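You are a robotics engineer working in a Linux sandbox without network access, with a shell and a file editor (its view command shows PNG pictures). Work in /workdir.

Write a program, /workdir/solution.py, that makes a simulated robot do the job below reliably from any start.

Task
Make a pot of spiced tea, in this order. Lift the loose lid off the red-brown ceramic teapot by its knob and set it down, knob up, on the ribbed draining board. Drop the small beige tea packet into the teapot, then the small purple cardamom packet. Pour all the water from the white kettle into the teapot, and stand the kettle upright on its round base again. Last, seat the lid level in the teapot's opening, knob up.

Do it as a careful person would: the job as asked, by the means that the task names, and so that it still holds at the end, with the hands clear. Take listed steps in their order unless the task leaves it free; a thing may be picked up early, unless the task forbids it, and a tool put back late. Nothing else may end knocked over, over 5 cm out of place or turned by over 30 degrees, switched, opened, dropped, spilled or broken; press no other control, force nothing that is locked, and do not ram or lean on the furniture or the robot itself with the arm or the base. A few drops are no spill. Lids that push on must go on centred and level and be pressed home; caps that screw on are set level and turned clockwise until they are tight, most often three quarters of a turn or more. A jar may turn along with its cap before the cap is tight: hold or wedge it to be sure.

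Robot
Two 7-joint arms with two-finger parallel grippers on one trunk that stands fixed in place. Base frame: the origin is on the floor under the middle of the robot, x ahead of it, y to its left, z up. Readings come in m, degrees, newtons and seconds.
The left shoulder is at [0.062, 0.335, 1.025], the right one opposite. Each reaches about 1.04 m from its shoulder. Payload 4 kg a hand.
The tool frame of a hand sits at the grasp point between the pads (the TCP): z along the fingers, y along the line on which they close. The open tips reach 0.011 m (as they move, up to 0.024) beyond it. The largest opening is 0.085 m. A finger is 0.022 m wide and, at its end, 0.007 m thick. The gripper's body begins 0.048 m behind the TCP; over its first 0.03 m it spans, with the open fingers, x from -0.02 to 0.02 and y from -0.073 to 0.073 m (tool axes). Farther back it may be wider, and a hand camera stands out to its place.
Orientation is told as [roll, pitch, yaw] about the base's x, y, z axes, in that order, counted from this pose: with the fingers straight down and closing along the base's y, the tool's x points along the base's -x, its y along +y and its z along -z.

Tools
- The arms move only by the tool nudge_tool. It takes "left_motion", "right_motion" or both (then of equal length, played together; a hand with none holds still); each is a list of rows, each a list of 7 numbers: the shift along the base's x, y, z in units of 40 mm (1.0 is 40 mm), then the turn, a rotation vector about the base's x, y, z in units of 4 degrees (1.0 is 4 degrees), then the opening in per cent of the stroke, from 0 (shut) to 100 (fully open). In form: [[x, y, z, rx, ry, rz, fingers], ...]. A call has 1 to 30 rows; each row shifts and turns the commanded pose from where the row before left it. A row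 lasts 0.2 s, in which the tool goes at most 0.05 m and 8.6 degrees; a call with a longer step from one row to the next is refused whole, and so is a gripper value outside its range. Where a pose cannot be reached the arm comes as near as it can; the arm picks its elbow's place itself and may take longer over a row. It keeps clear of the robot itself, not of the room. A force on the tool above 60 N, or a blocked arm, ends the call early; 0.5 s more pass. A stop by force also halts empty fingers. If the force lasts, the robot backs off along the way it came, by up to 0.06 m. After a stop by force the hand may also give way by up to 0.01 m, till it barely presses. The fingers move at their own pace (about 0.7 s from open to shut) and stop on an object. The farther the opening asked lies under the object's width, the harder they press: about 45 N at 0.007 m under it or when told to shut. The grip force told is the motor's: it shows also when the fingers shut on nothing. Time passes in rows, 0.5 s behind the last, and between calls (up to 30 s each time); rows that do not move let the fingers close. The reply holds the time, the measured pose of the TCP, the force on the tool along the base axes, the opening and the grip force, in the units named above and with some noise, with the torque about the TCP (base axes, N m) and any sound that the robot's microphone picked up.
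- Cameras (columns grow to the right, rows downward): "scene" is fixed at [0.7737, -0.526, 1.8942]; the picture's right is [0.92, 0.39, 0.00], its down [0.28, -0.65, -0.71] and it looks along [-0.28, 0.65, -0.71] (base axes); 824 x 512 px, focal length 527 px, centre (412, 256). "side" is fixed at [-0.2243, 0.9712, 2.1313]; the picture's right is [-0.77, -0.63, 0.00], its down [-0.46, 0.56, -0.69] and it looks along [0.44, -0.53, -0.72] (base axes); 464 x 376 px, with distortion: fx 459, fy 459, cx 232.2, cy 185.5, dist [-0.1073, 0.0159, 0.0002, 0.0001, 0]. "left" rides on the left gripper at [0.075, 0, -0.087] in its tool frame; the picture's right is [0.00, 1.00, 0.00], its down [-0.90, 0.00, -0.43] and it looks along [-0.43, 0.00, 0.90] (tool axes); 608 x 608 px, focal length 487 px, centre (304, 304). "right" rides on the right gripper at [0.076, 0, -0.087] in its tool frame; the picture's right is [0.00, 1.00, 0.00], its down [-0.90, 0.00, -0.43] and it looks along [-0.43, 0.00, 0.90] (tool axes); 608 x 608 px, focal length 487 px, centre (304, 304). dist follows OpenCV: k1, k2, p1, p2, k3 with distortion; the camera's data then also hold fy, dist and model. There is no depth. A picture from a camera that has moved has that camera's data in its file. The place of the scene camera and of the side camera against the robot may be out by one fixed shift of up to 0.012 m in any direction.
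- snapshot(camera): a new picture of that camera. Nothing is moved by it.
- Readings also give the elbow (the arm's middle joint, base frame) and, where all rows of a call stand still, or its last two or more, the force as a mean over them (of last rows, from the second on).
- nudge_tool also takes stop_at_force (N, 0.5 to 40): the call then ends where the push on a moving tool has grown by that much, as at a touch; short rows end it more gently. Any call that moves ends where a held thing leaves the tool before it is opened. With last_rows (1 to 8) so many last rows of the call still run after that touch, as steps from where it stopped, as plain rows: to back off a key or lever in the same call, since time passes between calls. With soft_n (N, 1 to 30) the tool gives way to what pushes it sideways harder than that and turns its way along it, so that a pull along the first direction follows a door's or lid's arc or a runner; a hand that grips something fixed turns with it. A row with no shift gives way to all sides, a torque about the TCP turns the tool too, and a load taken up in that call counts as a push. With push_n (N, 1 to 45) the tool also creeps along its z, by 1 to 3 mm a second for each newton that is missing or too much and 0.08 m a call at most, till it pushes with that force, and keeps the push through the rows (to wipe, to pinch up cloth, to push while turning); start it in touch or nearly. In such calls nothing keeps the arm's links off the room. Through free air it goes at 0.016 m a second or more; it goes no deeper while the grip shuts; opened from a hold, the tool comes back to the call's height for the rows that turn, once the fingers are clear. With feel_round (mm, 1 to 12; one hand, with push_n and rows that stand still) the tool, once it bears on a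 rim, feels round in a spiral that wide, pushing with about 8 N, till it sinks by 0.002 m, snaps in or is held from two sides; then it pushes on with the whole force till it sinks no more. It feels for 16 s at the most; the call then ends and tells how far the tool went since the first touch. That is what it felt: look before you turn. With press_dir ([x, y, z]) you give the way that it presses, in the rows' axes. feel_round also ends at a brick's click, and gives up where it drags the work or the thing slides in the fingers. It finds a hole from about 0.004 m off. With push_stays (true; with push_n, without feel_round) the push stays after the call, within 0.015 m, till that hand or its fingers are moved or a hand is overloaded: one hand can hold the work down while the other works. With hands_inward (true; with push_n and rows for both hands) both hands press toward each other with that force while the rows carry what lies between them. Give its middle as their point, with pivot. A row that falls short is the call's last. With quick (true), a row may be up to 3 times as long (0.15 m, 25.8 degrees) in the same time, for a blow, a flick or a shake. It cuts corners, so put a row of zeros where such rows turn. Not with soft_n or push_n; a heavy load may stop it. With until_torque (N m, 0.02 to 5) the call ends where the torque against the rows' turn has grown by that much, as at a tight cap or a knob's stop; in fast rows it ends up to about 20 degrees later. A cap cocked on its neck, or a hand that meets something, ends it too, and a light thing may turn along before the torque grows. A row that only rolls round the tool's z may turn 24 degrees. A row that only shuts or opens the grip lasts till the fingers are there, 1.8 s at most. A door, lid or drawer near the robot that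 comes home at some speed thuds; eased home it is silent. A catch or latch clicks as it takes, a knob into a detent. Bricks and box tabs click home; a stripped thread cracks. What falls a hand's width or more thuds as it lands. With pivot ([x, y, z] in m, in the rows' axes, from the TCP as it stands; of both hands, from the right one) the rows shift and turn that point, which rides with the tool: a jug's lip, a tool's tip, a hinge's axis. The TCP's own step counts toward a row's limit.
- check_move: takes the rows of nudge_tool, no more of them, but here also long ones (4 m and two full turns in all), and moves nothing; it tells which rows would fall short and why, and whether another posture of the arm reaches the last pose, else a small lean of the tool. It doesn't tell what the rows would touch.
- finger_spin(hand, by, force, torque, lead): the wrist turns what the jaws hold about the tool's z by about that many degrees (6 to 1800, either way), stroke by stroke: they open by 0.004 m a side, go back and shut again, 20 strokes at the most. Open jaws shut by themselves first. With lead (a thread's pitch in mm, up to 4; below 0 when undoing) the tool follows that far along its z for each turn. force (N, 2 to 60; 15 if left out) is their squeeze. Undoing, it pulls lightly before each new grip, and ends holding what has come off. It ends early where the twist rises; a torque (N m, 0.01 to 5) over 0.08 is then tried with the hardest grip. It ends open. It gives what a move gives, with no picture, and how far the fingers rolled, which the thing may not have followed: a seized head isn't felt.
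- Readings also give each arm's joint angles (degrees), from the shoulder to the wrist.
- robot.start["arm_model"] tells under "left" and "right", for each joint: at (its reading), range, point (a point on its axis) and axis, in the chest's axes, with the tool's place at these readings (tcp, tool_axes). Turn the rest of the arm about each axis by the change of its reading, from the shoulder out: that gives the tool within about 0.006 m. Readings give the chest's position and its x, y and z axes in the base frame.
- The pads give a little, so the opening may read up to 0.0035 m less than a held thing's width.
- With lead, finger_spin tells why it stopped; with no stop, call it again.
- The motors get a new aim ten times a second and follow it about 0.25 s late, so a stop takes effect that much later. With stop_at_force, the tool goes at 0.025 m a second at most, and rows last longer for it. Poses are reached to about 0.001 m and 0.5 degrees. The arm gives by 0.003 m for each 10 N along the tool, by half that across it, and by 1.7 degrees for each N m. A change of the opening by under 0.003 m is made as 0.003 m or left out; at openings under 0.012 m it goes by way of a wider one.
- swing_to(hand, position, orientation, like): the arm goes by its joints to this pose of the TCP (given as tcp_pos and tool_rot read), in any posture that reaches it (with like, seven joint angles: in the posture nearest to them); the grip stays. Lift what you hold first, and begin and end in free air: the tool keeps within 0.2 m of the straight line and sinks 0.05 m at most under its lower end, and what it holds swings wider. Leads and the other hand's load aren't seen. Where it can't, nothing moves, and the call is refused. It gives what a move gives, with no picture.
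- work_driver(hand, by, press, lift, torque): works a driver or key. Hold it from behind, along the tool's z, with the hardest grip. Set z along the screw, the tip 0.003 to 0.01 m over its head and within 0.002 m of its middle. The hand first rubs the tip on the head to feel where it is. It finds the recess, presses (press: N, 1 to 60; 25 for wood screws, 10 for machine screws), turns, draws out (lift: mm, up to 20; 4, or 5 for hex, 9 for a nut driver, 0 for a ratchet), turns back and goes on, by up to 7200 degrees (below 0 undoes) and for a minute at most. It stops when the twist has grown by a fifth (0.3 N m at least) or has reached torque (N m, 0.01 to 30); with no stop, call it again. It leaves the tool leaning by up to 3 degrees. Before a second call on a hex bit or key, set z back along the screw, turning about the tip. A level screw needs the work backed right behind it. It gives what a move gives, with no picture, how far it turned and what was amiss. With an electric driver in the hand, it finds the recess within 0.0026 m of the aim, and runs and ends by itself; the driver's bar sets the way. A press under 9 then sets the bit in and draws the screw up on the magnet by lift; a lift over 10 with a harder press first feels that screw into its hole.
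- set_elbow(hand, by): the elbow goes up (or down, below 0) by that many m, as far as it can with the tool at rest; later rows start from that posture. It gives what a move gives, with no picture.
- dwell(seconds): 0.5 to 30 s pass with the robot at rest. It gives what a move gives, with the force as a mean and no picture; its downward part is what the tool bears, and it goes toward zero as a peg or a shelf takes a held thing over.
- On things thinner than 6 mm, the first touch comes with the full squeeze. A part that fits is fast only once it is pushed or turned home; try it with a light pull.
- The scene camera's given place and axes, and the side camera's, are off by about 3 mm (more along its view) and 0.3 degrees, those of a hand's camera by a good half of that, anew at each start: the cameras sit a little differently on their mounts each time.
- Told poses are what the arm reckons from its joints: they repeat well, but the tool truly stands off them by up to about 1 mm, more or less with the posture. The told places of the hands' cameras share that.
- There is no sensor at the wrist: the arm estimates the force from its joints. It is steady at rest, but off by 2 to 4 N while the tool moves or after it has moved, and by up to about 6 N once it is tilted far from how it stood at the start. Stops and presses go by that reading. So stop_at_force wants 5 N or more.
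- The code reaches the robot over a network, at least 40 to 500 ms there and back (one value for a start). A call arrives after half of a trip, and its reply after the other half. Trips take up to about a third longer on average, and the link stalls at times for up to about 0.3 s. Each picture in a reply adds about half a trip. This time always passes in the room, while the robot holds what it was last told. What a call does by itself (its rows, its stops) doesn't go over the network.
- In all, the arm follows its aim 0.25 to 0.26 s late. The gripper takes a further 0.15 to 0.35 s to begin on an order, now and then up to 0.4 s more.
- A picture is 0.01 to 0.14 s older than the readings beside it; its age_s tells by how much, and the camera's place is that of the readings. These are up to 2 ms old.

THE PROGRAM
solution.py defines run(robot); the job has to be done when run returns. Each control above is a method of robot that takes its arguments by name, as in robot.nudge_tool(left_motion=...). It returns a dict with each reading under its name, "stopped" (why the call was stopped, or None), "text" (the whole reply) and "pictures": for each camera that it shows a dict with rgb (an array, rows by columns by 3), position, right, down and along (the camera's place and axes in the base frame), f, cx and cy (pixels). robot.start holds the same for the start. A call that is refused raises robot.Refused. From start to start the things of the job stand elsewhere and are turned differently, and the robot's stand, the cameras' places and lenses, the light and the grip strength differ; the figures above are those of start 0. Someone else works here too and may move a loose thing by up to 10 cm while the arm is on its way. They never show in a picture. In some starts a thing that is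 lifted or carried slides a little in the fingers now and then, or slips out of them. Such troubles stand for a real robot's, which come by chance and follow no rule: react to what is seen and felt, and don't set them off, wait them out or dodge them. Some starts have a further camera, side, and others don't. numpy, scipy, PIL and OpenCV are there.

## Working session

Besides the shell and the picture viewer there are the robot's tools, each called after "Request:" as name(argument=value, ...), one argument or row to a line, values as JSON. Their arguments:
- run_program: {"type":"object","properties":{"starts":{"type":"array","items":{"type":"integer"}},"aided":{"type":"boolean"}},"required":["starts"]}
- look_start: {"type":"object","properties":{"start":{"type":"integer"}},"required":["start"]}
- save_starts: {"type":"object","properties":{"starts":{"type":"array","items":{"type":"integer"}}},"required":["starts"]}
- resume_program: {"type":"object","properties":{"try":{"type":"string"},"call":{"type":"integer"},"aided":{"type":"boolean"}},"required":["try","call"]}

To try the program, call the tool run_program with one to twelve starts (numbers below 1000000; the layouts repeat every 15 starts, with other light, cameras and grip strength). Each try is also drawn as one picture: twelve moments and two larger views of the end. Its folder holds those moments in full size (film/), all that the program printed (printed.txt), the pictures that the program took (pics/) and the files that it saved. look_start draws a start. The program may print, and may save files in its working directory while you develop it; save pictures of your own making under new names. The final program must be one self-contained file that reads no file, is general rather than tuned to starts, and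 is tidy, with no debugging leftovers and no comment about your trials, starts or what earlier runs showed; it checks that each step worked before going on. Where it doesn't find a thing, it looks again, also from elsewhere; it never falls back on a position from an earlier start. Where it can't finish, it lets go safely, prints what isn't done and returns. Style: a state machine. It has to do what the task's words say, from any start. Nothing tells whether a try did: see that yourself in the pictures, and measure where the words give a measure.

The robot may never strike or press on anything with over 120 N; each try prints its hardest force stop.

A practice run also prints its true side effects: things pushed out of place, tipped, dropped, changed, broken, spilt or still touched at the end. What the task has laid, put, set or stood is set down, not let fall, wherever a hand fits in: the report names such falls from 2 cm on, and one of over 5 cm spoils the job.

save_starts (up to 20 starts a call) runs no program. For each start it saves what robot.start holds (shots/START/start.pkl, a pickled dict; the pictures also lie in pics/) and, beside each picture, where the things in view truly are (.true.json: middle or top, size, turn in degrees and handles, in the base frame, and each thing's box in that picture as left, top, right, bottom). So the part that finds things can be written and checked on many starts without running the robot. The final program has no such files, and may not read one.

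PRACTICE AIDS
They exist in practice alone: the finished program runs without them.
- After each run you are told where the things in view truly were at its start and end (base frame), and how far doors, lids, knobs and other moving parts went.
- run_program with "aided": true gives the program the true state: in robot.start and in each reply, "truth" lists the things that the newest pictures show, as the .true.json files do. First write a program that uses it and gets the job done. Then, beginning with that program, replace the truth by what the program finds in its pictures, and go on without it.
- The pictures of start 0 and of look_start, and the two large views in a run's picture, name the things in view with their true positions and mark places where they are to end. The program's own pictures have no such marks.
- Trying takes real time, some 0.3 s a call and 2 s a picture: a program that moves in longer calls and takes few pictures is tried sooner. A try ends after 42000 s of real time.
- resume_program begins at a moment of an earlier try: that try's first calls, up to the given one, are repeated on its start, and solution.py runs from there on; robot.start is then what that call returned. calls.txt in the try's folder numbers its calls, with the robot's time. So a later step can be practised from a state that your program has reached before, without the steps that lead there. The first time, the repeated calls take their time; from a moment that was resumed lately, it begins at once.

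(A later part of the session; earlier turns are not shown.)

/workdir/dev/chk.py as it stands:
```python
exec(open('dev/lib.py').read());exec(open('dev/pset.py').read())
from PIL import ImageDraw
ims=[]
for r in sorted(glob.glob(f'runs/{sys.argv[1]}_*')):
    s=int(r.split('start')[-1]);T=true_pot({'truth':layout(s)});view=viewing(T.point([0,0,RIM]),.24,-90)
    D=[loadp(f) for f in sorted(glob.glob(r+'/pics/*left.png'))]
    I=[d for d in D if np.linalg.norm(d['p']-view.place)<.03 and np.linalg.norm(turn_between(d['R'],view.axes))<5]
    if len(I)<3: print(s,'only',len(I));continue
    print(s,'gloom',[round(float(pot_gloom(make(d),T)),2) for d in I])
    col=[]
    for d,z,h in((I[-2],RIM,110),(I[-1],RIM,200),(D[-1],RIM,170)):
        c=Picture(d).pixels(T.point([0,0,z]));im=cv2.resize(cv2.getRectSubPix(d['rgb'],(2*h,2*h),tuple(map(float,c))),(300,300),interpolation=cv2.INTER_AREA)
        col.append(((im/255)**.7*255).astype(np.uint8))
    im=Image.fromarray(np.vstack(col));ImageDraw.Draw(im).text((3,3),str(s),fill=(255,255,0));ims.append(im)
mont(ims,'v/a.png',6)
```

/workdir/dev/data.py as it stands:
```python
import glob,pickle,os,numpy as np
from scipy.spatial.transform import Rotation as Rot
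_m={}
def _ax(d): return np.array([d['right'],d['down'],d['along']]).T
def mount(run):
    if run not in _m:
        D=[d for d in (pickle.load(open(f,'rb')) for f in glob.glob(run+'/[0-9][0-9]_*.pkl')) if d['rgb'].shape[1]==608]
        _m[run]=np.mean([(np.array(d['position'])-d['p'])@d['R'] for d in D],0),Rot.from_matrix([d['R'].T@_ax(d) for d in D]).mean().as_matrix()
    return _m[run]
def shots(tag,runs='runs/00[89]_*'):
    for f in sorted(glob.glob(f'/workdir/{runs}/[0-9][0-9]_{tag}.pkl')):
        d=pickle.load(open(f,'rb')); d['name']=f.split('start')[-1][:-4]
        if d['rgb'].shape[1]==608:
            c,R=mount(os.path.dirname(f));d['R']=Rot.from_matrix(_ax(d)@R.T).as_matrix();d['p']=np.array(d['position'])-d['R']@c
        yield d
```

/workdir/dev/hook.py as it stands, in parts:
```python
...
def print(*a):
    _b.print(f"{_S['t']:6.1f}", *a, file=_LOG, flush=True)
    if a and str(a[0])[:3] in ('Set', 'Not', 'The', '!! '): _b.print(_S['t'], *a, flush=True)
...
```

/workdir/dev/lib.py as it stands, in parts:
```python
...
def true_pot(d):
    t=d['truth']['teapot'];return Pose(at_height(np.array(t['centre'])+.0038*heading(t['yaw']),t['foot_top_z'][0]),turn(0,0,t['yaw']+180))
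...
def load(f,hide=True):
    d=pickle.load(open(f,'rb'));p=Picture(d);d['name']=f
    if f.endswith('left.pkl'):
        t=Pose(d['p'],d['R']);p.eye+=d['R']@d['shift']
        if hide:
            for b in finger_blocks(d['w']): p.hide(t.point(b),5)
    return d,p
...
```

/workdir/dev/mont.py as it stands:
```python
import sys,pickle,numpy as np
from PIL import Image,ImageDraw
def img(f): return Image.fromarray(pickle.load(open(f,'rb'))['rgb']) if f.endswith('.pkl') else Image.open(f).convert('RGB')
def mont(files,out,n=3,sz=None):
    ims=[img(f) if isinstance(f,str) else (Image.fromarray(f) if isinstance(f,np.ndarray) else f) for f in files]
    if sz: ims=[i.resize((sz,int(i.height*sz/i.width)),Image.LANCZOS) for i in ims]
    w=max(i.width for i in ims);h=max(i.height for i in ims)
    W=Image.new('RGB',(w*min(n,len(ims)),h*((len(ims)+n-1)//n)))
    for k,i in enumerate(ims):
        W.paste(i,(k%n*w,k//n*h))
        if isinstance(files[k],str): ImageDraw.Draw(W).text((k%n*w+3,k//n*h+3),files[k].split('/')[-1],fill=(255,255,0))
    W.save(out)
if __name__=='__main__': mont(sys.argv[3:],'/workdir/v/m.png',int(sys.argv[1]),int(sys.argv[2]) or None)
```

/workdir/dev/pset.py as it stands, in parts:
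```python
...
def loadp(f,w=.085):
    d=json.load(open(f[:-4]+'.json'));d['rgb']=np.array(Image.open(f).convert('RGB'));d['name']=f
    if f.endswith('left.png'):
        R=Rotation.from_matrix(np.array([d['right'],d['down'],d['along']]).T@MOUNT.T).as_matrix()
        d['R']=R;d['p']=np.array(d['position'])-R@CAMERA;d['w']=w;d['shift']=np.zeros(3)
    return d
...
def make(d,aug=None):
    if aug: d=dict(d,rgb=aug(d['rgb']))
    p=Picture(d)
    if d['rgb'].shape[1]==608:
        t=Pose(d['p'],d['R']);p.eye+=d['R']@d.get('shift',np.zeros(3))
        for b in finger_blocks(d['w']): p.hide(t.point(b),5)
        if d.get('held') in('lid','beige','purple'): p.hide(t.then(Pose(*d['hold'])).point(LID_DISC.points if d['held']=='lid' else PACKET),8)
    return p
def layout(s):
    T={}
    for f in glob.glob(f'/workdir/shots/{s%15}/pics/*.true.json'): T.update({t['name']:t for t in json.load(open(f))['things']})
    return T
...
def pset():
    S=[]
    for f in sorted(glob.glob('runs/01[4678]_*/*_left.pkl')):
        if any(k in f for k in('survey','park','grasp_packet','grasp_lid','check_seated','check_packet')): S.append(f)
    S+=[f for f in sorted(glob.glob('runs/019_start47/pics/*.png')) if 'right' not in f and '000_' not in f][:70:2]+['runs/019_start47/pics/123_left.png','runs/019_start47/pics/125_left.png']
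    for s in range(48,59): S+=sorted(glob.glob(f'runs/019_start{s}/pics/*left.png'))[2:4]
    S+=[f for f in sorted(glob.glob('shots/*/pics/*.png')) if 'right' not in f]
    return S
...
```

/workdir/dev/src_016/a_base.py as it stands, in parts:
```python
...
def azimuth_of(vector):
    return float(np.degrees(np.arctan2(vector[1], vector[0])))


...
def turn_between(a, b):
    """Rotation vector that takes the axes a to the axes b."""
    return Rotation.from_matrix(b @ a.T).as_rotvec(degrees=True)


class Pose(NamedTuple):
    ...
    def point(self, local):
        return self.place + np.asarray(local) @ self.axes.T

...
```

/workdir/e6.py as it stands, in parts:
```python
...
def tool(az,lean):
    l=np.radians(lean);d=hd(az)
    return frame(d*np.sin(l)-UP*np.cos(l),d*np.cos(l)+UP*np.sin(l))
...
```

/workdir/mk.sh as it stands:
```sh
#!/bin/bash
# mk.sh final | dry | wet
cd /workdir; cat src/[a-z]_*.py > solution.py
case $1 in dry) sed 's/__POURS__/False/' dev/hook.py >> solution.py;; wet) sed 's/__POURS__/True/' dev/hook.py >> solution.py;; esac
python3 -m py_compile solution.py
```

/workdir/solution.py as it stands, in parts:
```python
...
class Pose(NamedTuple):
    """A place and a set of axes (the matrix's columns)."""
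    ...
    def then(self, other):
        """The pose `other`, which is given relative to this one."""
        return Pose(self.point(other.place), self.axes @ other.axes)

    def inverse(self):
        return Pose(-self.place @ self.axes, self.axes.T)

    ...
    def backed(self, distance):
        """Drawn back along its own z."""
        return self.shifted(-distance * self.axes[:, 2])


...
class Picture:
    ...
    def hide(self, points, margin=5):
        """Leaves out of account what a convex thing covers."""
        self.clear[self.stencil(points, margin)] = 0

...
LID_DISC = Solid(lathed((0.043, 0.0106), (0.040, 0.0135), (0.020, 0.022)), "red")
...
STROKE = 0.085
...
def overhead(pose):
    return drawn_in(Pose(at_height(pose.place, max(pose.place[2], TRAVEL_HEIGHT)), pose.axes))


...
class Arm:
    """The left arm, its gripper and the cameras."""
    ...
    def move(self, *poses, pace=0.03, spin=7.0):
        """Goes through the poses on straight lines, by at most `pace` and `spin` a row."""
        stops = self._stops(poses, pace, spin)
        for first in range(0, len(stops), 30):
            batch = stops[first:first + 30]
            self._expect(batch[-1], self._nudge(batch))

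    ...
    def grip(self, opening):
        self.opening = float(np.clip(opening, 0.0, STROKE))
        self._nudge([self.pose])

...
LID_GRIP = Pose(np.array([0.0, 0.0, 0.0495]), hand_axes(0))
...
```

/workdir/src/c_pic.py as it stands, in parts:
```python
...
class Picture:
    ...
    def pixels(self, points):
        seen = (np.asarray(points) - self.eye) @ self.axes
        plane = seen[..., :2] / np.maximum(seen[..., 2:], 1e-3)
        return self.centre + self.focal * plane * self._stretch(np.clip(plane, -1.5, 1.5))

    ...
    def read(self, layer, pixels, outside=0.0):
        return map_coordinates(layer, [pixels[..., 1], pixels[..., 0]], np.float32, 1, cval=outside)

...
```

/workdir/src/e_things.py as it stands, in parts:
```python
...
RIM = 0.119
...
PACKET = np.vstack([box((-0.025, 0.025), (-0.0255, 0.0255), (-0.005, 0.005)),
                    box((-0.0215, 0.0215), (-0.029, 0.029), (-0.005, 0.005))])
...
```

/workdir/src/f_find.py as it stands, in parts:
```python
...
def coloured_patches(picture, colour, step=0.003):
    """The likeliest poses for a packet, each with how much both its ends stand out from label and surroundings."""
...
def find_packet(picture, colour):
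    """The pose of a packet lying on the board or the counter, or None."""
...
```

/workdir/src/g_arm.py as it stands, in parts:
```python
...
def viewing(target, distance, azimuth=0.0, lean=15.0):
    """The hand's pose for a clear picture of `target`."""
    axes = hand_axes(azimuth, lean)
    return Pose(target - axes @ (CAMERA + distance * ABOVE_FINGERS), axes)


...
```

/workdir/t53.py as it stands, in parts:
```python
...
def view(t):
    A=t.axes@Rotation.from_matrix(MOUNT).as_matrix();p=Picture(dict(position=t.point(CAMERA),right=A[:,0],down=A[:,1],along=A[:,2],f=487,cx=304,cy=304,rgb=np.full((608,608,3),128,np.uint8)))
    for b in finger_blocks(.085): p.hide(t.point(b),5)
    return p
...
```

```bash
cd /workdir && md5sum solution.py dev/final_025.py && python3 dev/chk.py 025
```

```text
7911f5ab57869bebc81b7fb95dda70d6  solution.py
7911f5ab57869bebc81b7fb95dda70d6  dev/final_025.py
59 gloom [1.38, 1.43, 0.58]
60 gloom [1.44, 1.5, 0.65]
61 gloom [1.46, 1.52, 0.73]
62 gloom [1.34, 1.43, 0.63]
63 gloom [1.56, 1.6, 0.72]
64 gloom [1.45, 1.41, 0.56]
65 gloom [1.38, 1.35, 0.65]
66 gloom [1.47, 1.49, 0.71]
67 gloom [1.44, 1.45, 0.62]
68 gloom [1.43, 1.46, 0.64]
69 gloom [1.4, 1.43, 0.76]
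70 gloom [1.55, 1.58, 0.66]
```

View /workdir/v/a.png

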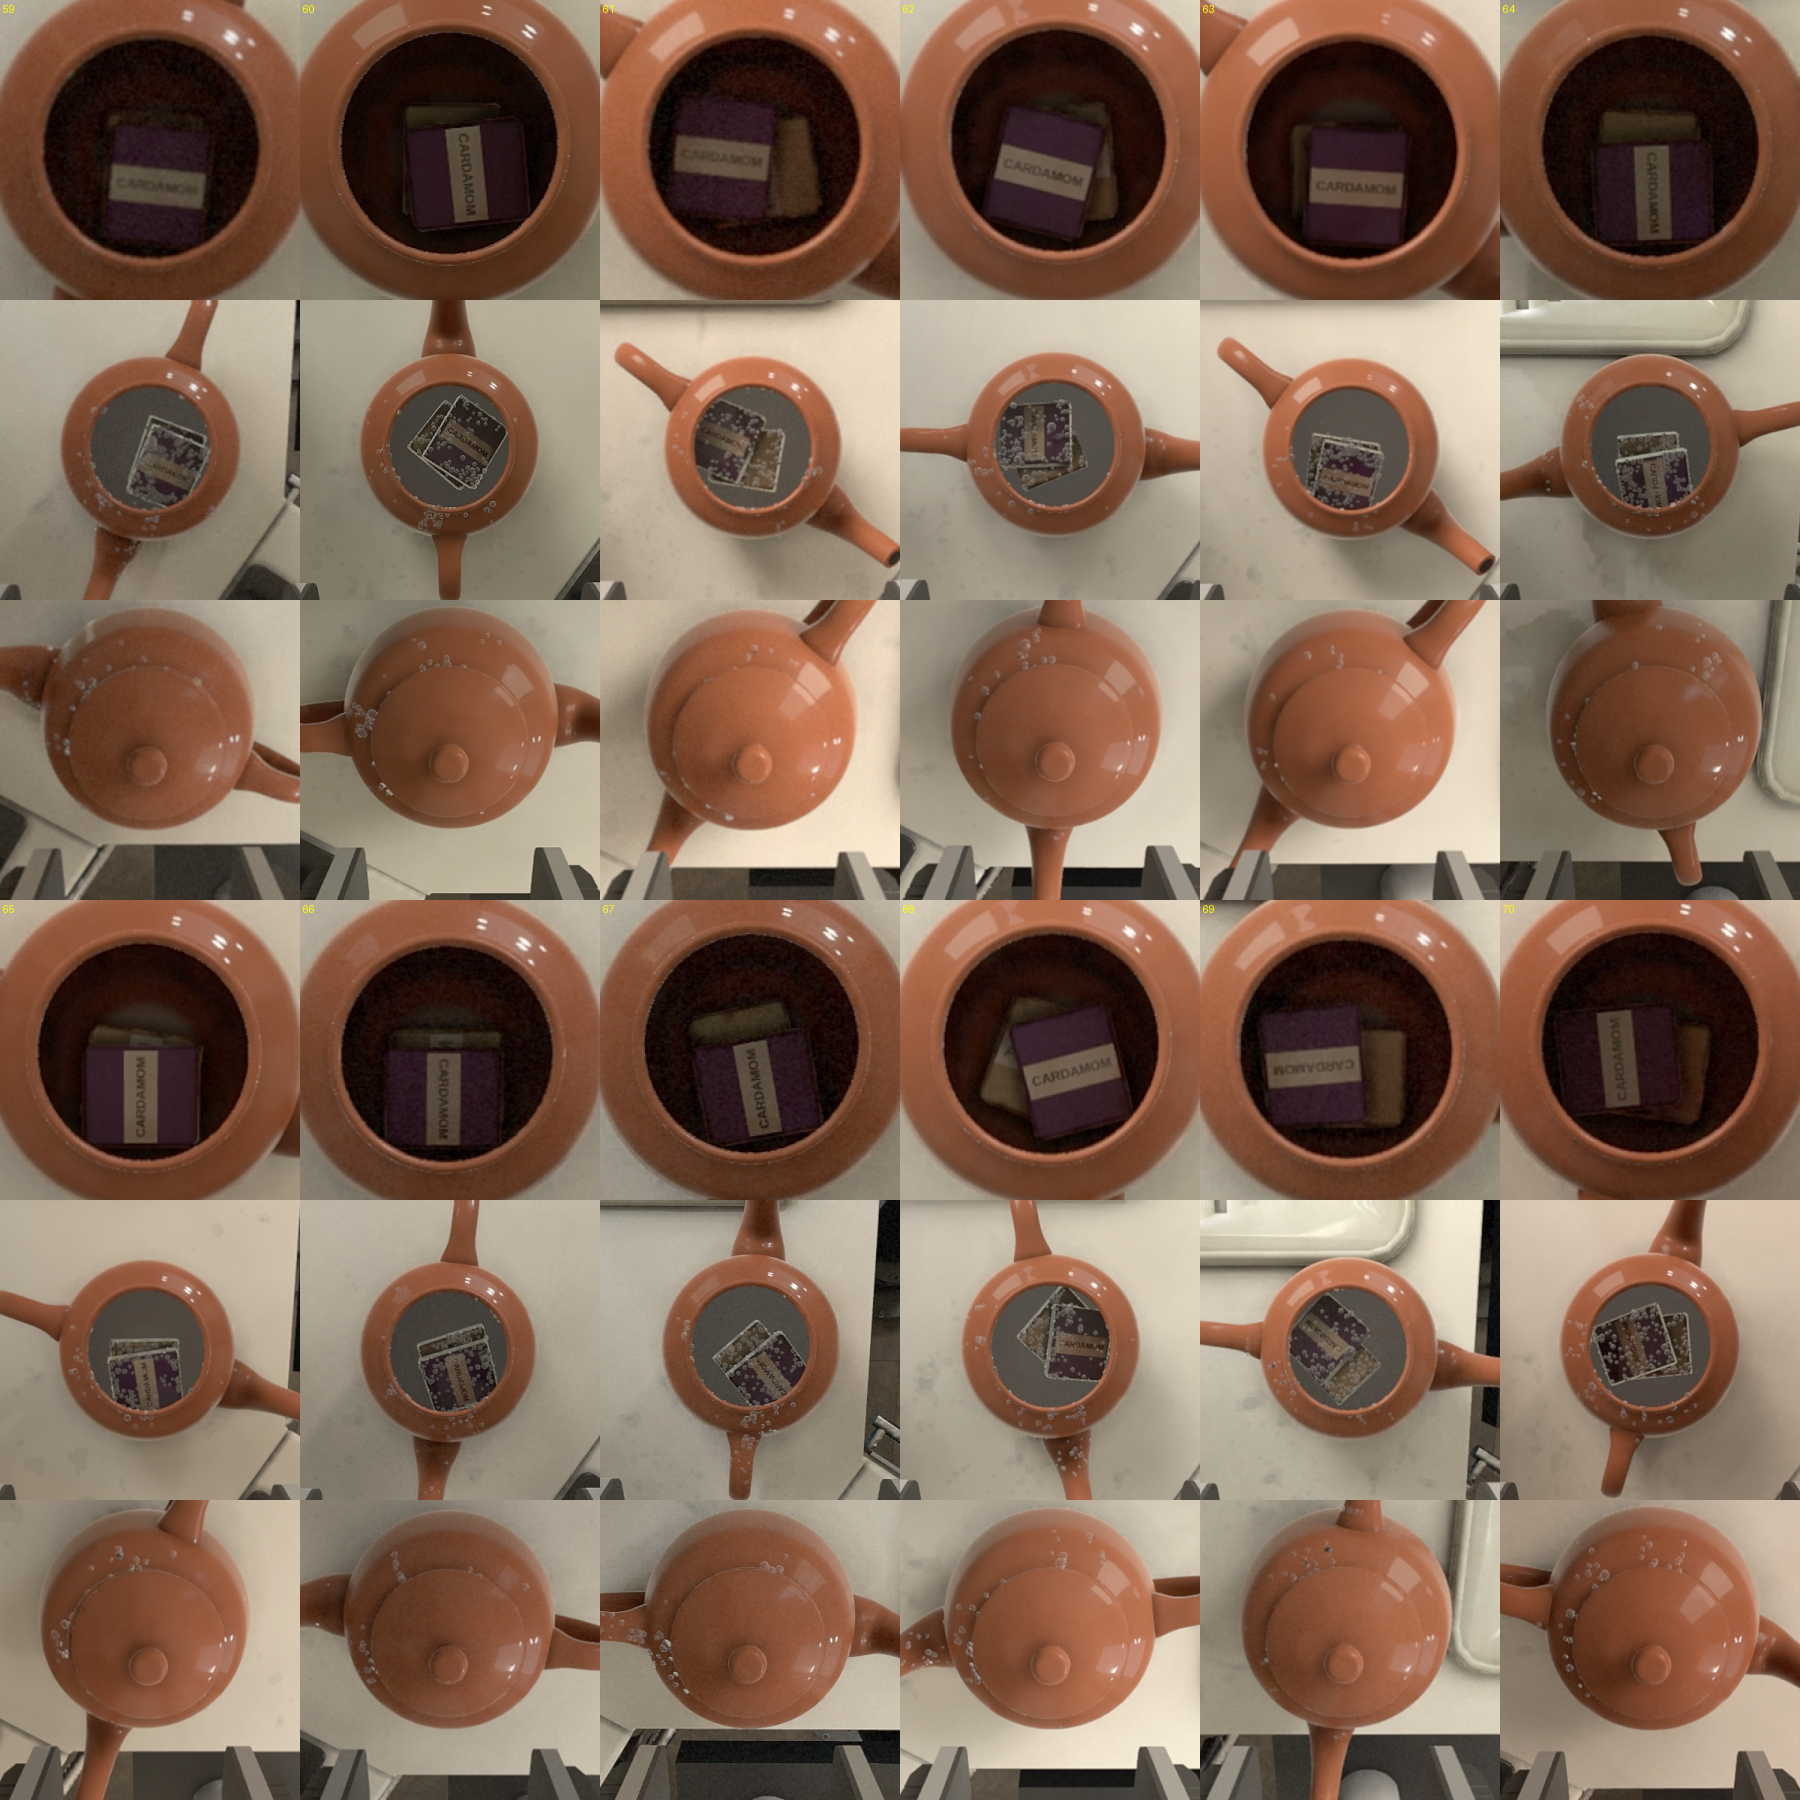

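```bash
cd /workdir && cat > dev/t60.py <<'E'
exec(open('dev/lib.py').read());exec(open('dev/pset.py').read())
from PIL import ImageDraw
r='runs/025_start64';T=true_pot({'truth':layout(64)});view=viewing(T.point([0,0,RIM]),.24,-90)
D=[loadp(f) for f in sorted(glob.glob(r+'/pics/*left.png'))]
I=[d for d in D if np.linalg.norm(d['p']-view.place)<.03 and np.linalg.norm(turn_between(d['R'],view.axes))<5]
mont([Image.fromarray(((d['rgb']/255)**.7*255).astype(np.uint8)) for d in I[-2:]],'v/b.png',2)
ims=[]
for r in sorted(glob.glob('runs/025_*')):
    s=int(r.split('start')[-1])
    D=[loadp(f) for f in sorted(glob.glob(r+'/pics/*left.png'))]
    d=D[-6]
    im=Image.fromarray(((d['rgb']/255)**.8*255).astype(np.uint8)).resize((260,260));ImageDraw.Draw(im).text((3,3),str(s),fill=(255,0,0));ims.append(im)
mont(ims,'v/c.png',6)
E
python3 dev/t60.py; awk '$1>=24 && $1<=52' runs/025_start69/calls.txt | tr '\n' ';'; echo; ls runs/025_start69/pics | grep png | head -24 | tr '\n' ' '; echo; awk '$1>=122 && $1<=140' runs/025_start60/calls.txt | tr '\n' ';'
```

```text
24 37.7 s snapshot;25 39.0 s nudge_tool;26 40.5 s nudge_tool;27 44.4 s swing_to;28 45.6 s nudge_tool;29 45.7 s snapshot;30 47.3 s nudge_tool;31 47.4 s snapshot;32 48.7 s dwell;33 49.5 s nudge_tool;34 50.9 s nudge_tool;35 52.1 s nudge_tool;36 53.5 s nudge_tool;37 54.4 s swing_to;38 55.5 s nudge_tool;39 55.6 s snapshot;40 57.3 s nudge_tool;41 57.4 s snapshot;42 60.2 s nudge_tool;43 61.4 s nudge_tool;44 62.6 s nudge_tool;45 62.6 s snapshot;46 64.5 s nudge_tool;47 68.3 s swing_to;48 68.4 s snapshot;49 70.2 s nudge_tool;50 70.2 s snapshot;51 71.3 s nudge_tool;52 72.9 s nudge_tool;
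000_left.png 000_right.png 000_scene.png 000_side.png 004_left.png 005_left.png 008_left.png 011_left.png 014_left.png 018_left.png 021_left.png 024_left.png 030_left.png 036_left.png 038_left.png 048_left.png 050_left.png 055_left.png 059_left.png 061_left.png 070_left.png 071_scene.png 072_side.png 077_left.png 
122 239.6 s nudge_tool;123 242.2 s nudge_tool;124 245.0 s nudge_tool;125 246.8 s nudge_tool;126 249.2 s nudge_tool;127 251.3 s nudge_tool;128 252.5 s dwell;129 253.4 s nudge_tool;130 255.7 s nudge_tool;131 256.7 s nudge_tool;132 259.6 s swing_to;133 259.8 s snapshot;134 272.1 s swing_to;135 272.4 s snapshot;136 274.1 s nudge_tool;137 282.3 s swing_to;138 283.9 s nudge_tool;139 284.1 s snapshot;140 285.7 s nudge_tool;
```

View /workdir/v/b.png

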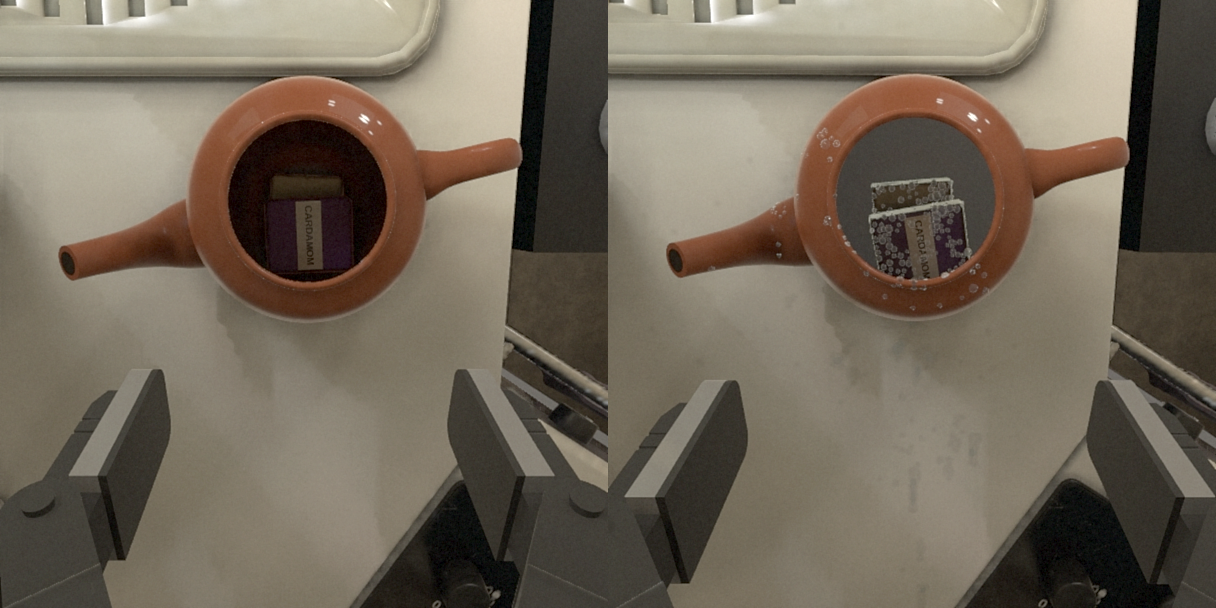

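View /workdir/v/c.png

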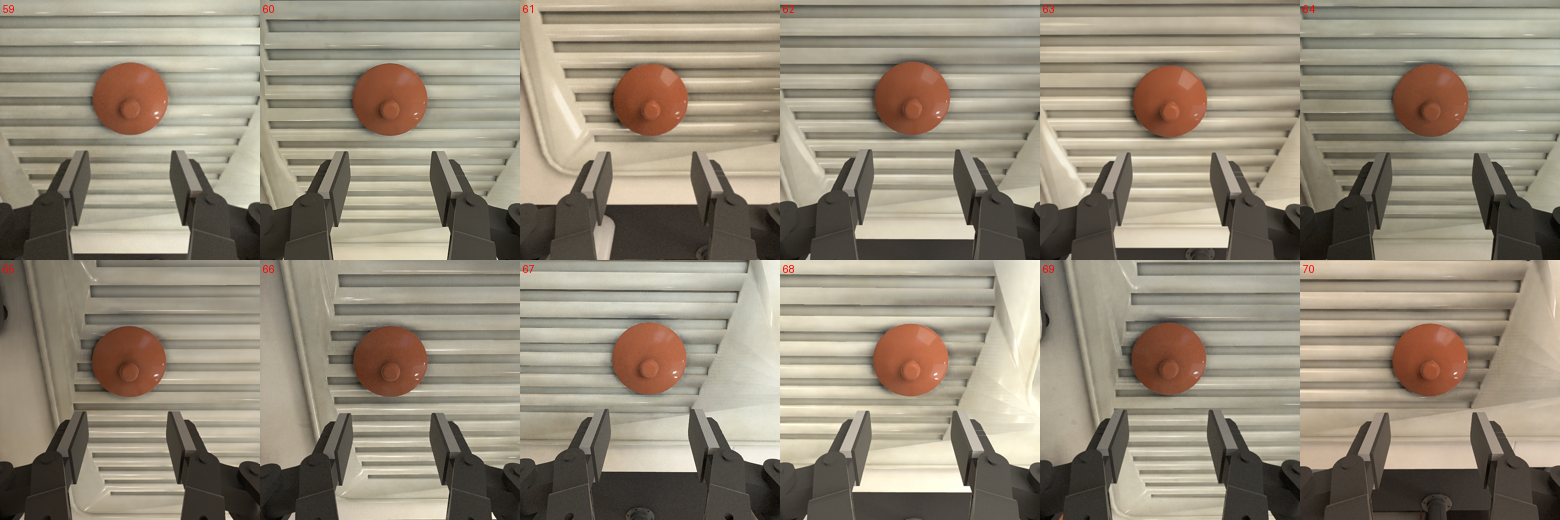

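```bash
cd /workdir && cat > dev/t61.py <<'E'
exec(open('dev/lib.py').read());exec(open('dev/pset.py').read())
from PIL import ImageDraw
r='runs/025_start69';ims=[]
for f in sorted(glob.glob(r+'/pics/*left.png'))[1:16]:
    d=loadp(f);p=make(d);k=find_packet(p,'beige')
    if k is None: continue
    print(f[-12:],k.place.round(4),round(azimuth_of(k.axes[:,0])%180,1),[(round(azimuth_of(g.axes[:,0])),round(float(c),2)) for g,c in coloured_patches(p,'beige')])
    im=d['rgb'].copy();cv2.polylines(im,[cv2.convexHull(p.pixels(k.point(PACKET)).round().astype(np.int32))],True,(255,0,0),1)
    im=Image.fromarray(im).resize((400,400));ImageDraw.Draw(im).text((3,3),f[-12:],fill=(255,0,0));ims.append(im)
mont(ims,'v/b.png',4)
E
python3 dev/t61.py
```

```text
004_left.png [0.5 0.1 0.9] 130.5 [(135, 0.39)]
005_left.png [0.5 0.1 0.9] 130.2 [(135, 0.39)]
021_left.png [0.5 0.1 0.9] 129.8 [(135, 0.28)]
030_left.png [0.5 0.1 0.9] 127.4 [(135, 0.2)]
036_left.png [0.5 0.1 0.9] 131.8 [(135, 0.38)]
038_left.png [0.5 0.1 0.9] 129.0 [(135, 0.37)]
048_left.png [0.5 0.1 0.9] 131.6 [(135, 0.38)]
050_left.png [0.5 0.1 0.9] 129.2 [(135, 0.38)]
```

View /workdir/v/b.png

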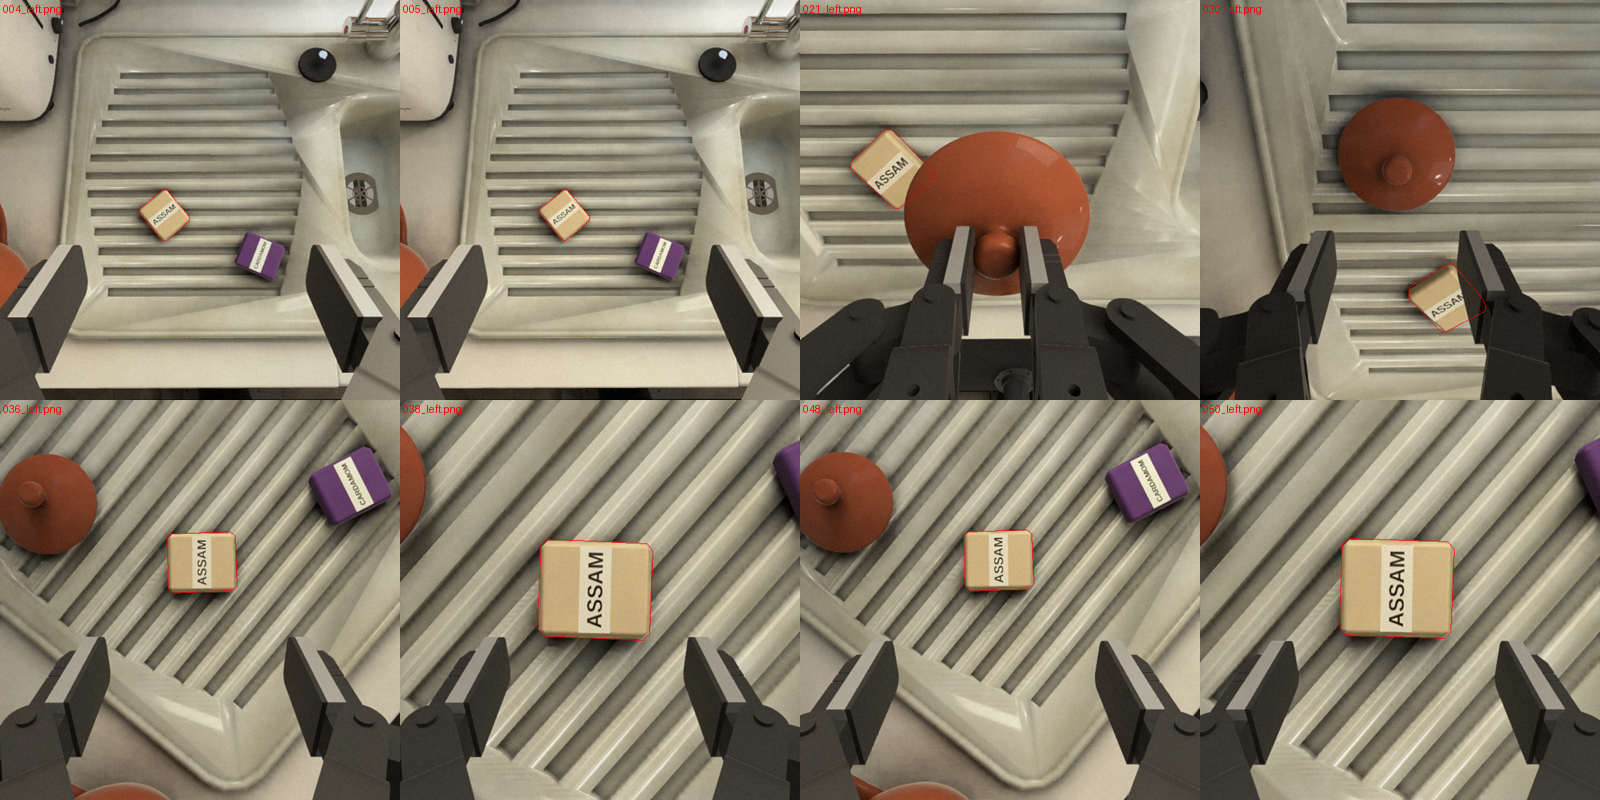

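View /workdir/runs/025_start60/film.png

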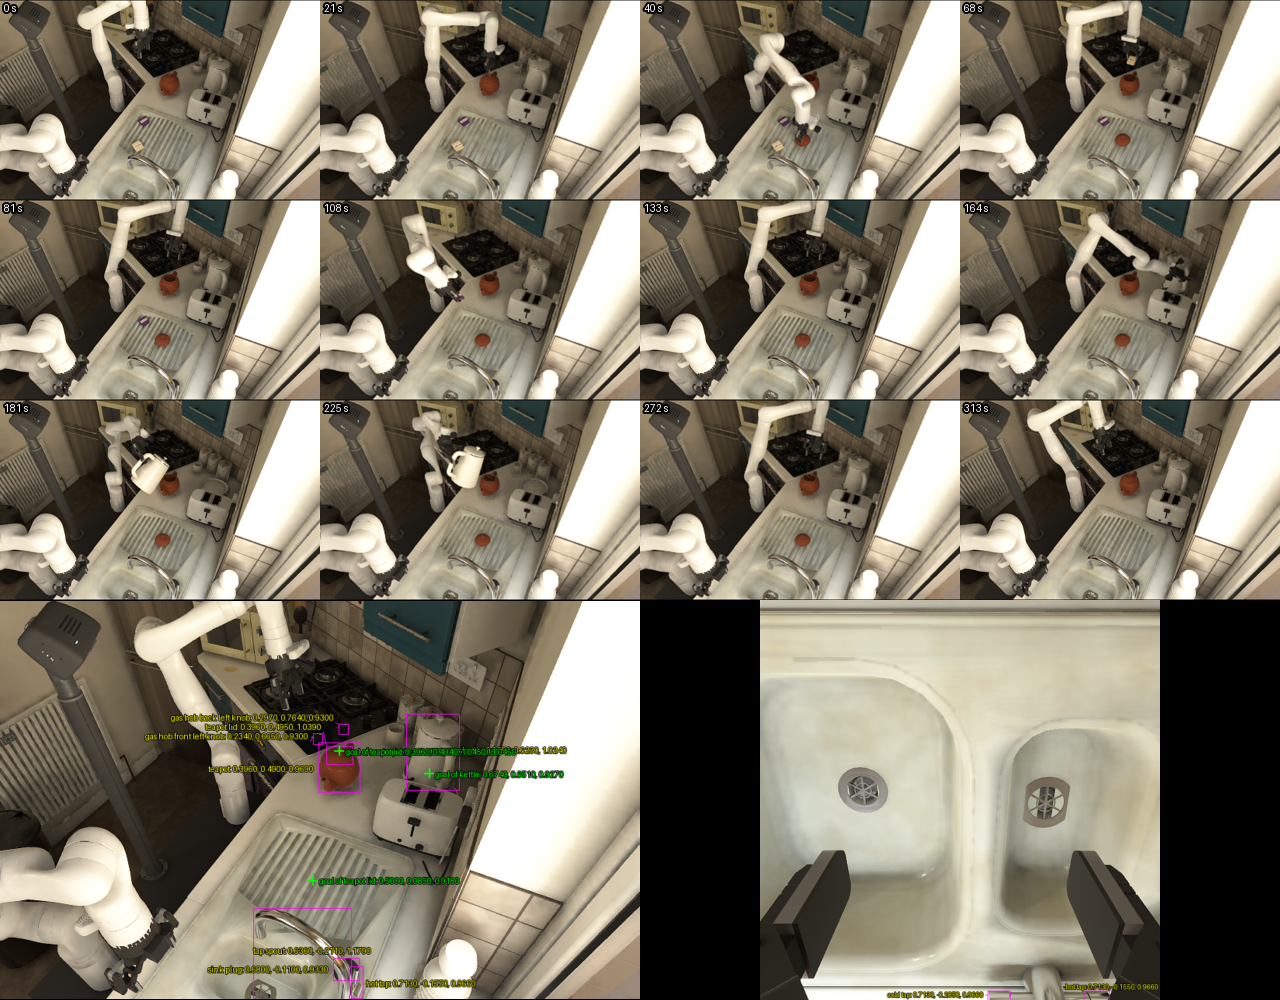

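```bash
cd /workdir && cat > dev/t62.py <<'E'
exec(open('dev/lib.py').read());exec(open('dev/pset.py').read())
d=loadp('runs/025_start69/pics/021_left.png');p=make(d);tool=Pose(d['p'],d['R'])
p.hide(tool.then(LID_GRIP.inverse()).point(LID_DISC.points),8)
k=find_packet(p,'beige');print('with the lid left out:',k and round(azimuth_of(k.axes[:,0])%180,1))
E
python3 dev/t62.py; cat >> solution.py <<'E'


def run(robot):
    np.set_printoptions(precision=4, suppress=True, linewidth=200)
    keys = ("time_s", "left_tcp_pos", "left_tool_rot", "left_contact_force", "left_wrist_torque", "left_width", "left_joint angles", "left_elbow", "stopped")
    def show(r): print([r.get(k) for k in keys])
    show(robot.start)
    arm = Arm(robot); arm.opening = 0.0
    c0 = arm._call
    def c(control, **kw):
        r = c0(control, **kw); print(control, len(kw.get('left_motion', []))); show(r); print('   ', [l for l in r['text'].split('\n') if ':' not in l[:24]][:4]); return r
    arm._call = c
    arm.grip(0.047)
    for step in (lambda: arm.pose.backed(0.10), lambda: overhead(arm.pose)):
        goal = step()
        try: arm.move(goal, pace=0.02 if arm.opening < .05 else 0.03)
        except Setback as s: print('setback', s)
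        print('goal', goal.place, 'now', arm.pose.place, turn_between(arm.pose.axes, goal.axes))
        arm.grip(STROKE)
E
```

```text
with the lid left out: 39.3
```

Request:
resume_program(
  try="025_start60",
  call=123,
)

```text
start 60: the program ran to its end; ended at 252 s after 5 calls; force stops 0; side effects: none; picture: runs/026_start60/film.png
truly, at the start (base frame, m): teapot lid middle [0.396, 0.494, 1.039], turned 90.0 degrees; draining board top [0.5, 0.085, 0.918], turned 0.0 degrees; assam packet middle [0.426, 0.003, 0.925], turned 58.0 degrees; teapot middle [0.396, 0.49, 0.969], turned 90.0 degrees; cardamom packet middle [0.372, 0.168, 0.925], turned -114.0 degrees; kettle middle [0.69, 0.623, 1.024], turned -60.0 degrees; tap spout middle [0.636, -0.211, 1.179], turned to 0.0 degrees (shut 0.0, open 72.0); cold tap middle [0.713, -0.285, 0.966], turned to 0.0 degrees (shut 0.0, open 80.0); hot tap middle [0.713, -0.155, 0.966], turned to 0.0 degrees (shut 0.0, open 80.0); sink plug middle [0.68, -0.11, 0.933], turned 0.0 degrees
truly, at the end (base frame, m): teapot lid middle [0.53, 0.097, 0.938], turned 90.0 degrees; draining board top [0.5, 0.085, 0.918], turned 0.0 degrees; assam packet middle [0.394, 0.49, 0.944], turned 51.0 degrees; teapot middle [0.396, 0.49, 0.969], turned 90.0 degrees; cardamom packet middle [0.382, 0.488, 0.956], turned 147.0 degrees; kettle middle [0.689, 0.623, 1.024], turned -59.0 degrees; kettle lid middle [0.675, 0.647, 1.125], turned to -0.0 degrees (shut 0.0, open 82.0); corner socket third switch middle [0.832, 0.462, 1.241], turned to 20.0 degrees (shut 0.0, open 20.0); corner socket second switch middle [0.832, 0.53, 1.241], turned to 20.0 degrees (shut 0.0, open 20.0); toaster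 lever middle [0.702, 0.336, 1.032], slid to -0.0 (shut 0.0, open 0.068); corner socket first switch middle [0.832, 0.598, 1.241], turned to 20.0 degrees (shut 0.0, open 20.0); toaster middle [0.701, 0.364, 0.995], turned 3.0 degrees; kettle switch middle [0.618, 0.553, 0.948], turned to 0.0 degrees (shut 0.0, open 14.0); kettle cord middle [0.801, 0.388, 0.971]; kettle plug middle [0.821, 0.289, 1.2], turned -90.0 degrees; drainer socket first switch middle [0.832, 0.289, 1.241], turned to 20.0 degrees (shut 0.0, open 20.0)
truly, parts that move: tap spout turns from 0 (shut) to 72 (open) degrees: 0 at the start, 0 to 0 on the way, 0 at the end; cold tap turns from 0 (shut) to 80 (open) degrees: 0 at the start, 0 to 0 on the way, 0 at the end; hot tap turns from 0 (shut) to 80 (open) degrees: 0 at the start, 0 to 0 on the way, 0 at the end; gas hob front left knob turns from 0 (shut) to 160 (open) degrees: 0 at the start, 0 to 0 on the way, 0 at the end; kettle switch turns from 0 (shut) to 14 (open) degrees: 0 at the start, 0 to 0 on the way, 0 at the end; kettle lid turns from 0 (shut) to 82 (open) degrees: -0 at the start, -0 to -0 on the way, -0 at the end; toaster lever slides from 0 (shut) to 68 (open) mm: -0 at the start, -0 to -0 on the way, -0 at the end; gas hob back left knob turns from 0 (shut) to 160 (open) degrees: 0 at the start, 0 to 0 on the way, 0 at the end
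[242.2, [0.7402, 0.5469, 1.0671], [-40.9, 76.4, 171.5], [-1.2, -1.6, -1.1], [-0.39, -0.24, -0.21], 0.0273, [-39.9, 47.1, -52.6, 106.9, 142.6, 68.0, -118.6], [0.289, 0.5321, 1.315], None]
nudge_tool 1
[244.6, [0.7403, 0.5462, 1.0666], [-41.9, 76.0, 170.6], [-1.8, -0.5, -0.5], [-0.16, 0.0, -0.1], 0.0468, [-39.6, 47.0, -52.5, 106.9, 142.2, 68.1, -118.2], [0.29, 0.5302, 1.315], None]
    ["left joints allow a turn about the tool's z of: [360.0, -120.0]"]
nudge_tool 5
[246.3, [0.6569, 0.4994, 1.0837], [-39.9, 76.5, 172.8], [1.7, 6.5, 0.3], [0.14, 0.04, 0.24], 0.0459, [-39.7, 38.6, -56.9, 121.9, 135.9, 76.5, -124.8], [0.253, 0.5019, 1.357], None]
    ["left joints allow a turn about the tool's z of: [360.0, -110.0]"]
goal [0.6581 0.4921 1.0846] now [0.6569 0.4994 1.0837] [ 0.5425  0.4261 -0.2573]
nudge_tool 1
[248.4, [0.6563, 0.5041, 1.0851], [-40.6, 76.5, 172.4], [1.0, 4.9, 0.8], [-0.04, 0.04, 0.28], 0.084, [-40.3, 38.5, -56.8, 121.8, 136.2, 76.2, -124.8], [0.251, 0.503, 1.3578], None]
    ["left joints allow a turn about the tool's z of: [360.0, -110.0]"]
nudge_tool 3
[250.5, [0.6585, 0.4949, 1.157], [-40.2, 76.4, 172.0], [-1.0, -2.5, -1.5], [0.13, -0.17, 0.19], 0.0852, [-44.7, 28.7, -61.6, 116.3, 127.1, 65.1, -116.5], [0.1942, 0.475, 1.397], None]
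    ["left joints allow a turn about the tool's z of: [310.0, -110.0]"]
setback the arm fell short of a pose
goal [0.6563 0.5041 1.16  ] now [0.6585 0.4949 1.157 ] [ 0.0793 -0.1118  0.7889]
nudge_tool 1
[252.2, [0.6585, 0.4947, 1.1568], [-40.3, 76.4, 171.9], [-1.2, -2.3, -1.4], [0.12, -0.16, 0.18], 0.0852, [-44.7, 28.7, -61.6, 116.3, 127.1, 65.2, -116.5], [0.1942, 0.475, 1.397], None]
    ["left joints allow a turn about the tool's z of: [310.0, -110.0]"]
```

```bash
cd /workdir && ./mk.sh final && md5sum solution.py dev/final_025.py && tail -3 solution.py
```

```text
7911f5ab57869bebc81b7fb95dda70d6  solution.py
7911f5ab57869bebc81b7fb95dda70d6  dev/final_025.py

def run(robot):
    Job(robot).run()
```

```bash
cd /workdir && md5sum solution.py && cat dev/lib.py | head -50; cat dev/pset.py | head -40; python3 - <<'E'
import json,glob
seen=0
for f in sorted(glob.glob('shots/*/pics/*.true.json')):
    d=json.load(open(f)); L=d if isinstance(d,list) else d.get('things',d.get('truth',[]))
    for t in L:
        if t.get('name')=='toaster': print(f,t); seen+=1
    if seen>1: break
E
grep -l toaster runs/023_start32/*.pkl | head -30; ls runs/026_start60 runs/026_start60/film
```

```text
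7911f5ab57869bebc81b7fb95dda70d6  solution.py
import glob,sys,pickle
sys.path.insert(0,'/workdir/dev')
exec(''.join(open(f).read() for f in sorted(glob.glob('/workdir/src/[a-z]_*.py'))))
from data import shots
from mont import mont
np.set_printoptions(precision=1,suppress=True,linewidth=200)
def reach_(w): return .024-.057*(1-np.sqrt(1-(w/.114-.1045)**2))
def pic(d,hand=True):
    p=Picture(d)
    if hand and 'dist' not in d and d['rgb'].shape[1]==608:
        t=Pose(d['p'],d['R']);w=d['w'];r=reach_(w)
        for s in(1,-1):
            p.hide(t.point(np.vstack([box((-.012,.012),(s*w/2,s*(w/2+.009)),(r,r-.04)),])))
            p.hide(t.point(np.vstack([box((-.019,.019),(s*w/2,s*(w/2+.024)),(r-.04,)),box((-.02,.02),(s*.01,s*.073),(-.05,))])))
    return p
def draw(d,p,parts,pose,im=None,col=(0,255,0)):
    if im is None:
        im=d['rgb'].copy();im[p.clear==0]=im[p.clear==0]//2+np.array([0,0,70],np.uint8)
    for part in parts:
        pts,px,n=outline_in(p,part,pose);g,f=find_edges(p,part,px,n,3)
        for q,gg,ff in zip(px,g,f): cv2.circle(im,tuple(np.clip(q,-99,999).round().astype(int)),1,col if ff and abs(gg)<1.6 else (255,0,255),-1)
    return im
def true_pot(d):
    t=d['truth']['teapot'];return Pose(at_height(np.array(t['centre'])+.0038*heading(t['yaw']),t['foot_top_z'][0]),turn(0,0,t['yaw']+180))
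def true_kettle(d):
    t=d['truth']['kettle'];K=turn(0,0,t['yaw']);return Pose(np.array(t['centre'])-K@[.032,0,.098],K)
def true_lid(d):
    t=d['truth']['teapot lid'];return Pose(np.array(t['centre'])-UP*.02,np.eye(3))
def true_packet(d,n):
    t=d['truth'][n];return Pose(np.array(t['centre']),turn(0,0,t['yaw']))
PD=[-.0013,.0016,.0068,.037,.0048,.0107,0]
def pads(w):
    dr,t,T,L,c,X,dy=PD
    r=reach_(w)+dr;w=w+dy;out=[]
    for s in(1,-1):
        face=[(X,L)]+[(X-c+c*np.cos(a),c-c*np.sin(a)) for a in np.radians([0,22,45,68,90])]
        out.append(Solid(np.array([(sx*x,s*(w/2+y),r-z) for sx in(1,-1) for x,z in face for y in(0,t)]),'dark',60))
        out.append(Solid(box((X,),(s*(w/2+t),s*(w/2+T)),(r-L,r-c/2)),'light',50))
    return out
def calib(d):
    p=Picture(d);t=Pose(d['p'],d['R'])
    f=fit_outline([p],pads(d['w']),t,(.003,.003,.003,0,0,0),(24,16,10,6,4,3))
    return -t.local(f.pose.place),f
_c={}
def cpic(d,hand=True):
    s=d['name'].split('/')[0]
    if s not in _c:
        for e in shots('sboard'): _c[e['name'].split('/')[0]]=calib(e)[0]
    d=dict(d);d['position']=np.array(d['position'])+d['R']@_c[s];return pic(d,hand)
def load(f,hide=True):
# pictures with the packets' true poses: (file, {colour: Pose or None (not lying about)})
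import json
from PIL import Image
MOUNT=np.array([[0,1,0],[-.90,0,-.43],[-.43,0,.90]]).T
def loadp(f,w=.085):
    d=json.load(open(f[:-4]+'.json'));d['rgb']=np.array(Image.open(f).convert('RGB'));d['name']=f
    if f.endswith('left.png'):
        R=Rotation.from_matrix(np.array([d['right'],d['down'],d['along']]).T@MOUNT.T).as_matrix()
        d['R']=R;d['p']=np.array(d['position'])-R@CAMERA;d['w']=w;d['shift']=np.zeros(3)
    return d
def raw(f):
    if f.endswith('.png'): return loadp(f)
    d=pickle.load(open(f,'rb'));d['name']=f;return d
def make(d,aug=None):
    if aug: d=dict(d,rgb=aug(d['rgb']))
    p=Picture(d)
    if d['rgb'].shape[1]==608:
        t=Pose(d['p'],d['R']);p.eye+=d['R']@d.get('shift',np.zeros(3))
        for b in finger_blocks(d['w']): p.hide(t.point(b),5)
        if d.get('held') in('lid','beige','purple'): p.hide(t.then(Pose(*d['hold'])).point(LID_DISC.points if d['held']=='lid' else PACKET),8)
    return p
def layout(s):
    T={}
    for f in glob.glob(f'/workdir/shots/{s%15}/pics/*.true.json'): T.update({t['name']:t for t in json.load(open(f))['things']})
    return T
PN={'beige':'assam packet','purple':'cardamom packet'}
def pset():
    S=[]
    for f in sorted(glob.glob('runs/01[4678]_*/*_left.pkl')):
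        if any(k in f for k in('survey','park','grasp_packet','grasp_lid','check_seated','check_packet')): S.append(f)
    S+=[f for f in sorted(glob.glob('runs/019_start47/pics/*.png')) if 'right' not in f and '000_' not in f][:70:2]+['runs/019_start47/pics/123_left.png','runs/019_start47/pics/125_left.png']
    for s in range(48,59): S+=sorted(glob.glob(f'runs/019_start{s}/pics/*left.png'))[2:4]
    S+=[f for f in sorted(glob.glob('shots/*/pics/*.png')) if 'right' not in f]
    return S
def truth_of(d):
    f=d['name']
    if 'truth' in d: return d['truth']
    return layout(int(f.split('/')[1].split('start')[-1]))
def lying(T,c):
    t=T.get(PN[c])
runs/023_start32/011_survey_left.pkl
runs/023_start32/012_survey_left.pkl
runs/023_start32/013_survey_left.pkl
runs/023_start32/014_grasp_lid_left.pkl
runs/023_start32/015_grasp_lid_left.pkl
runs/023_start32/016_grasp_lid_left.pkl
runs/023_start32/017_park_lid_left.pkl
runs/023_start32/018_park_lid_left.pkl
runs/023_start32/019_check_parked_lid_left.pkl
runs/023_start32/020_grasp_packet_left.pkl
runs/023_start32/021_grasp_packet_left.pkl
runs/023_start32/022_grasp_packet_left.pkl
runs/023_start32/023_drop_packet_left.pkl
runs/023_start32/024_drop_packet_left.pkl
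runs/023_start32/025_check_packet_left.pkl
runs/023_start32/026_check_packet_scene.pkl
runs/023_start32/027_check_packet_side.pkl
runs/023_start32/028_grasp_packet_left.pkl
runs/023_start32/029_grasp_packet_left.pkl
runs/023_start32/030_grasp_packet_left.pkl
runs/023_start32/031_drop_packet_left.pkl
runs/023_start32/032_drop_packet_left.pkl
runs/023_start32/033_check_packet_left.pkl
runs/023_start32/034_check_packet_scene.pkl
runs/023_start32/035_check_packet_side.pkl
runs/023_start32/036_grasp_kettle_left.pkl
runs/023_start32/037_grasp_kettle_left.pkl
runs/023_start32/038_grasp_kettle_left.pkl
runs/023_start32/039_pour_left.pkl
runs/023_start32/040_pour_left.pkl
runs/026_start60:
calls.txt
film
film.png
printed.txt
solution.py

runs/026_start60/film:
00_0s.png
01_21s.png
02_34s.png
03_52s.png
04_74s.png
05_96s.png
06_120s.png
07_136s.png
08_164s.png
09_195s.png
10_223s.png
11_252s.png
```

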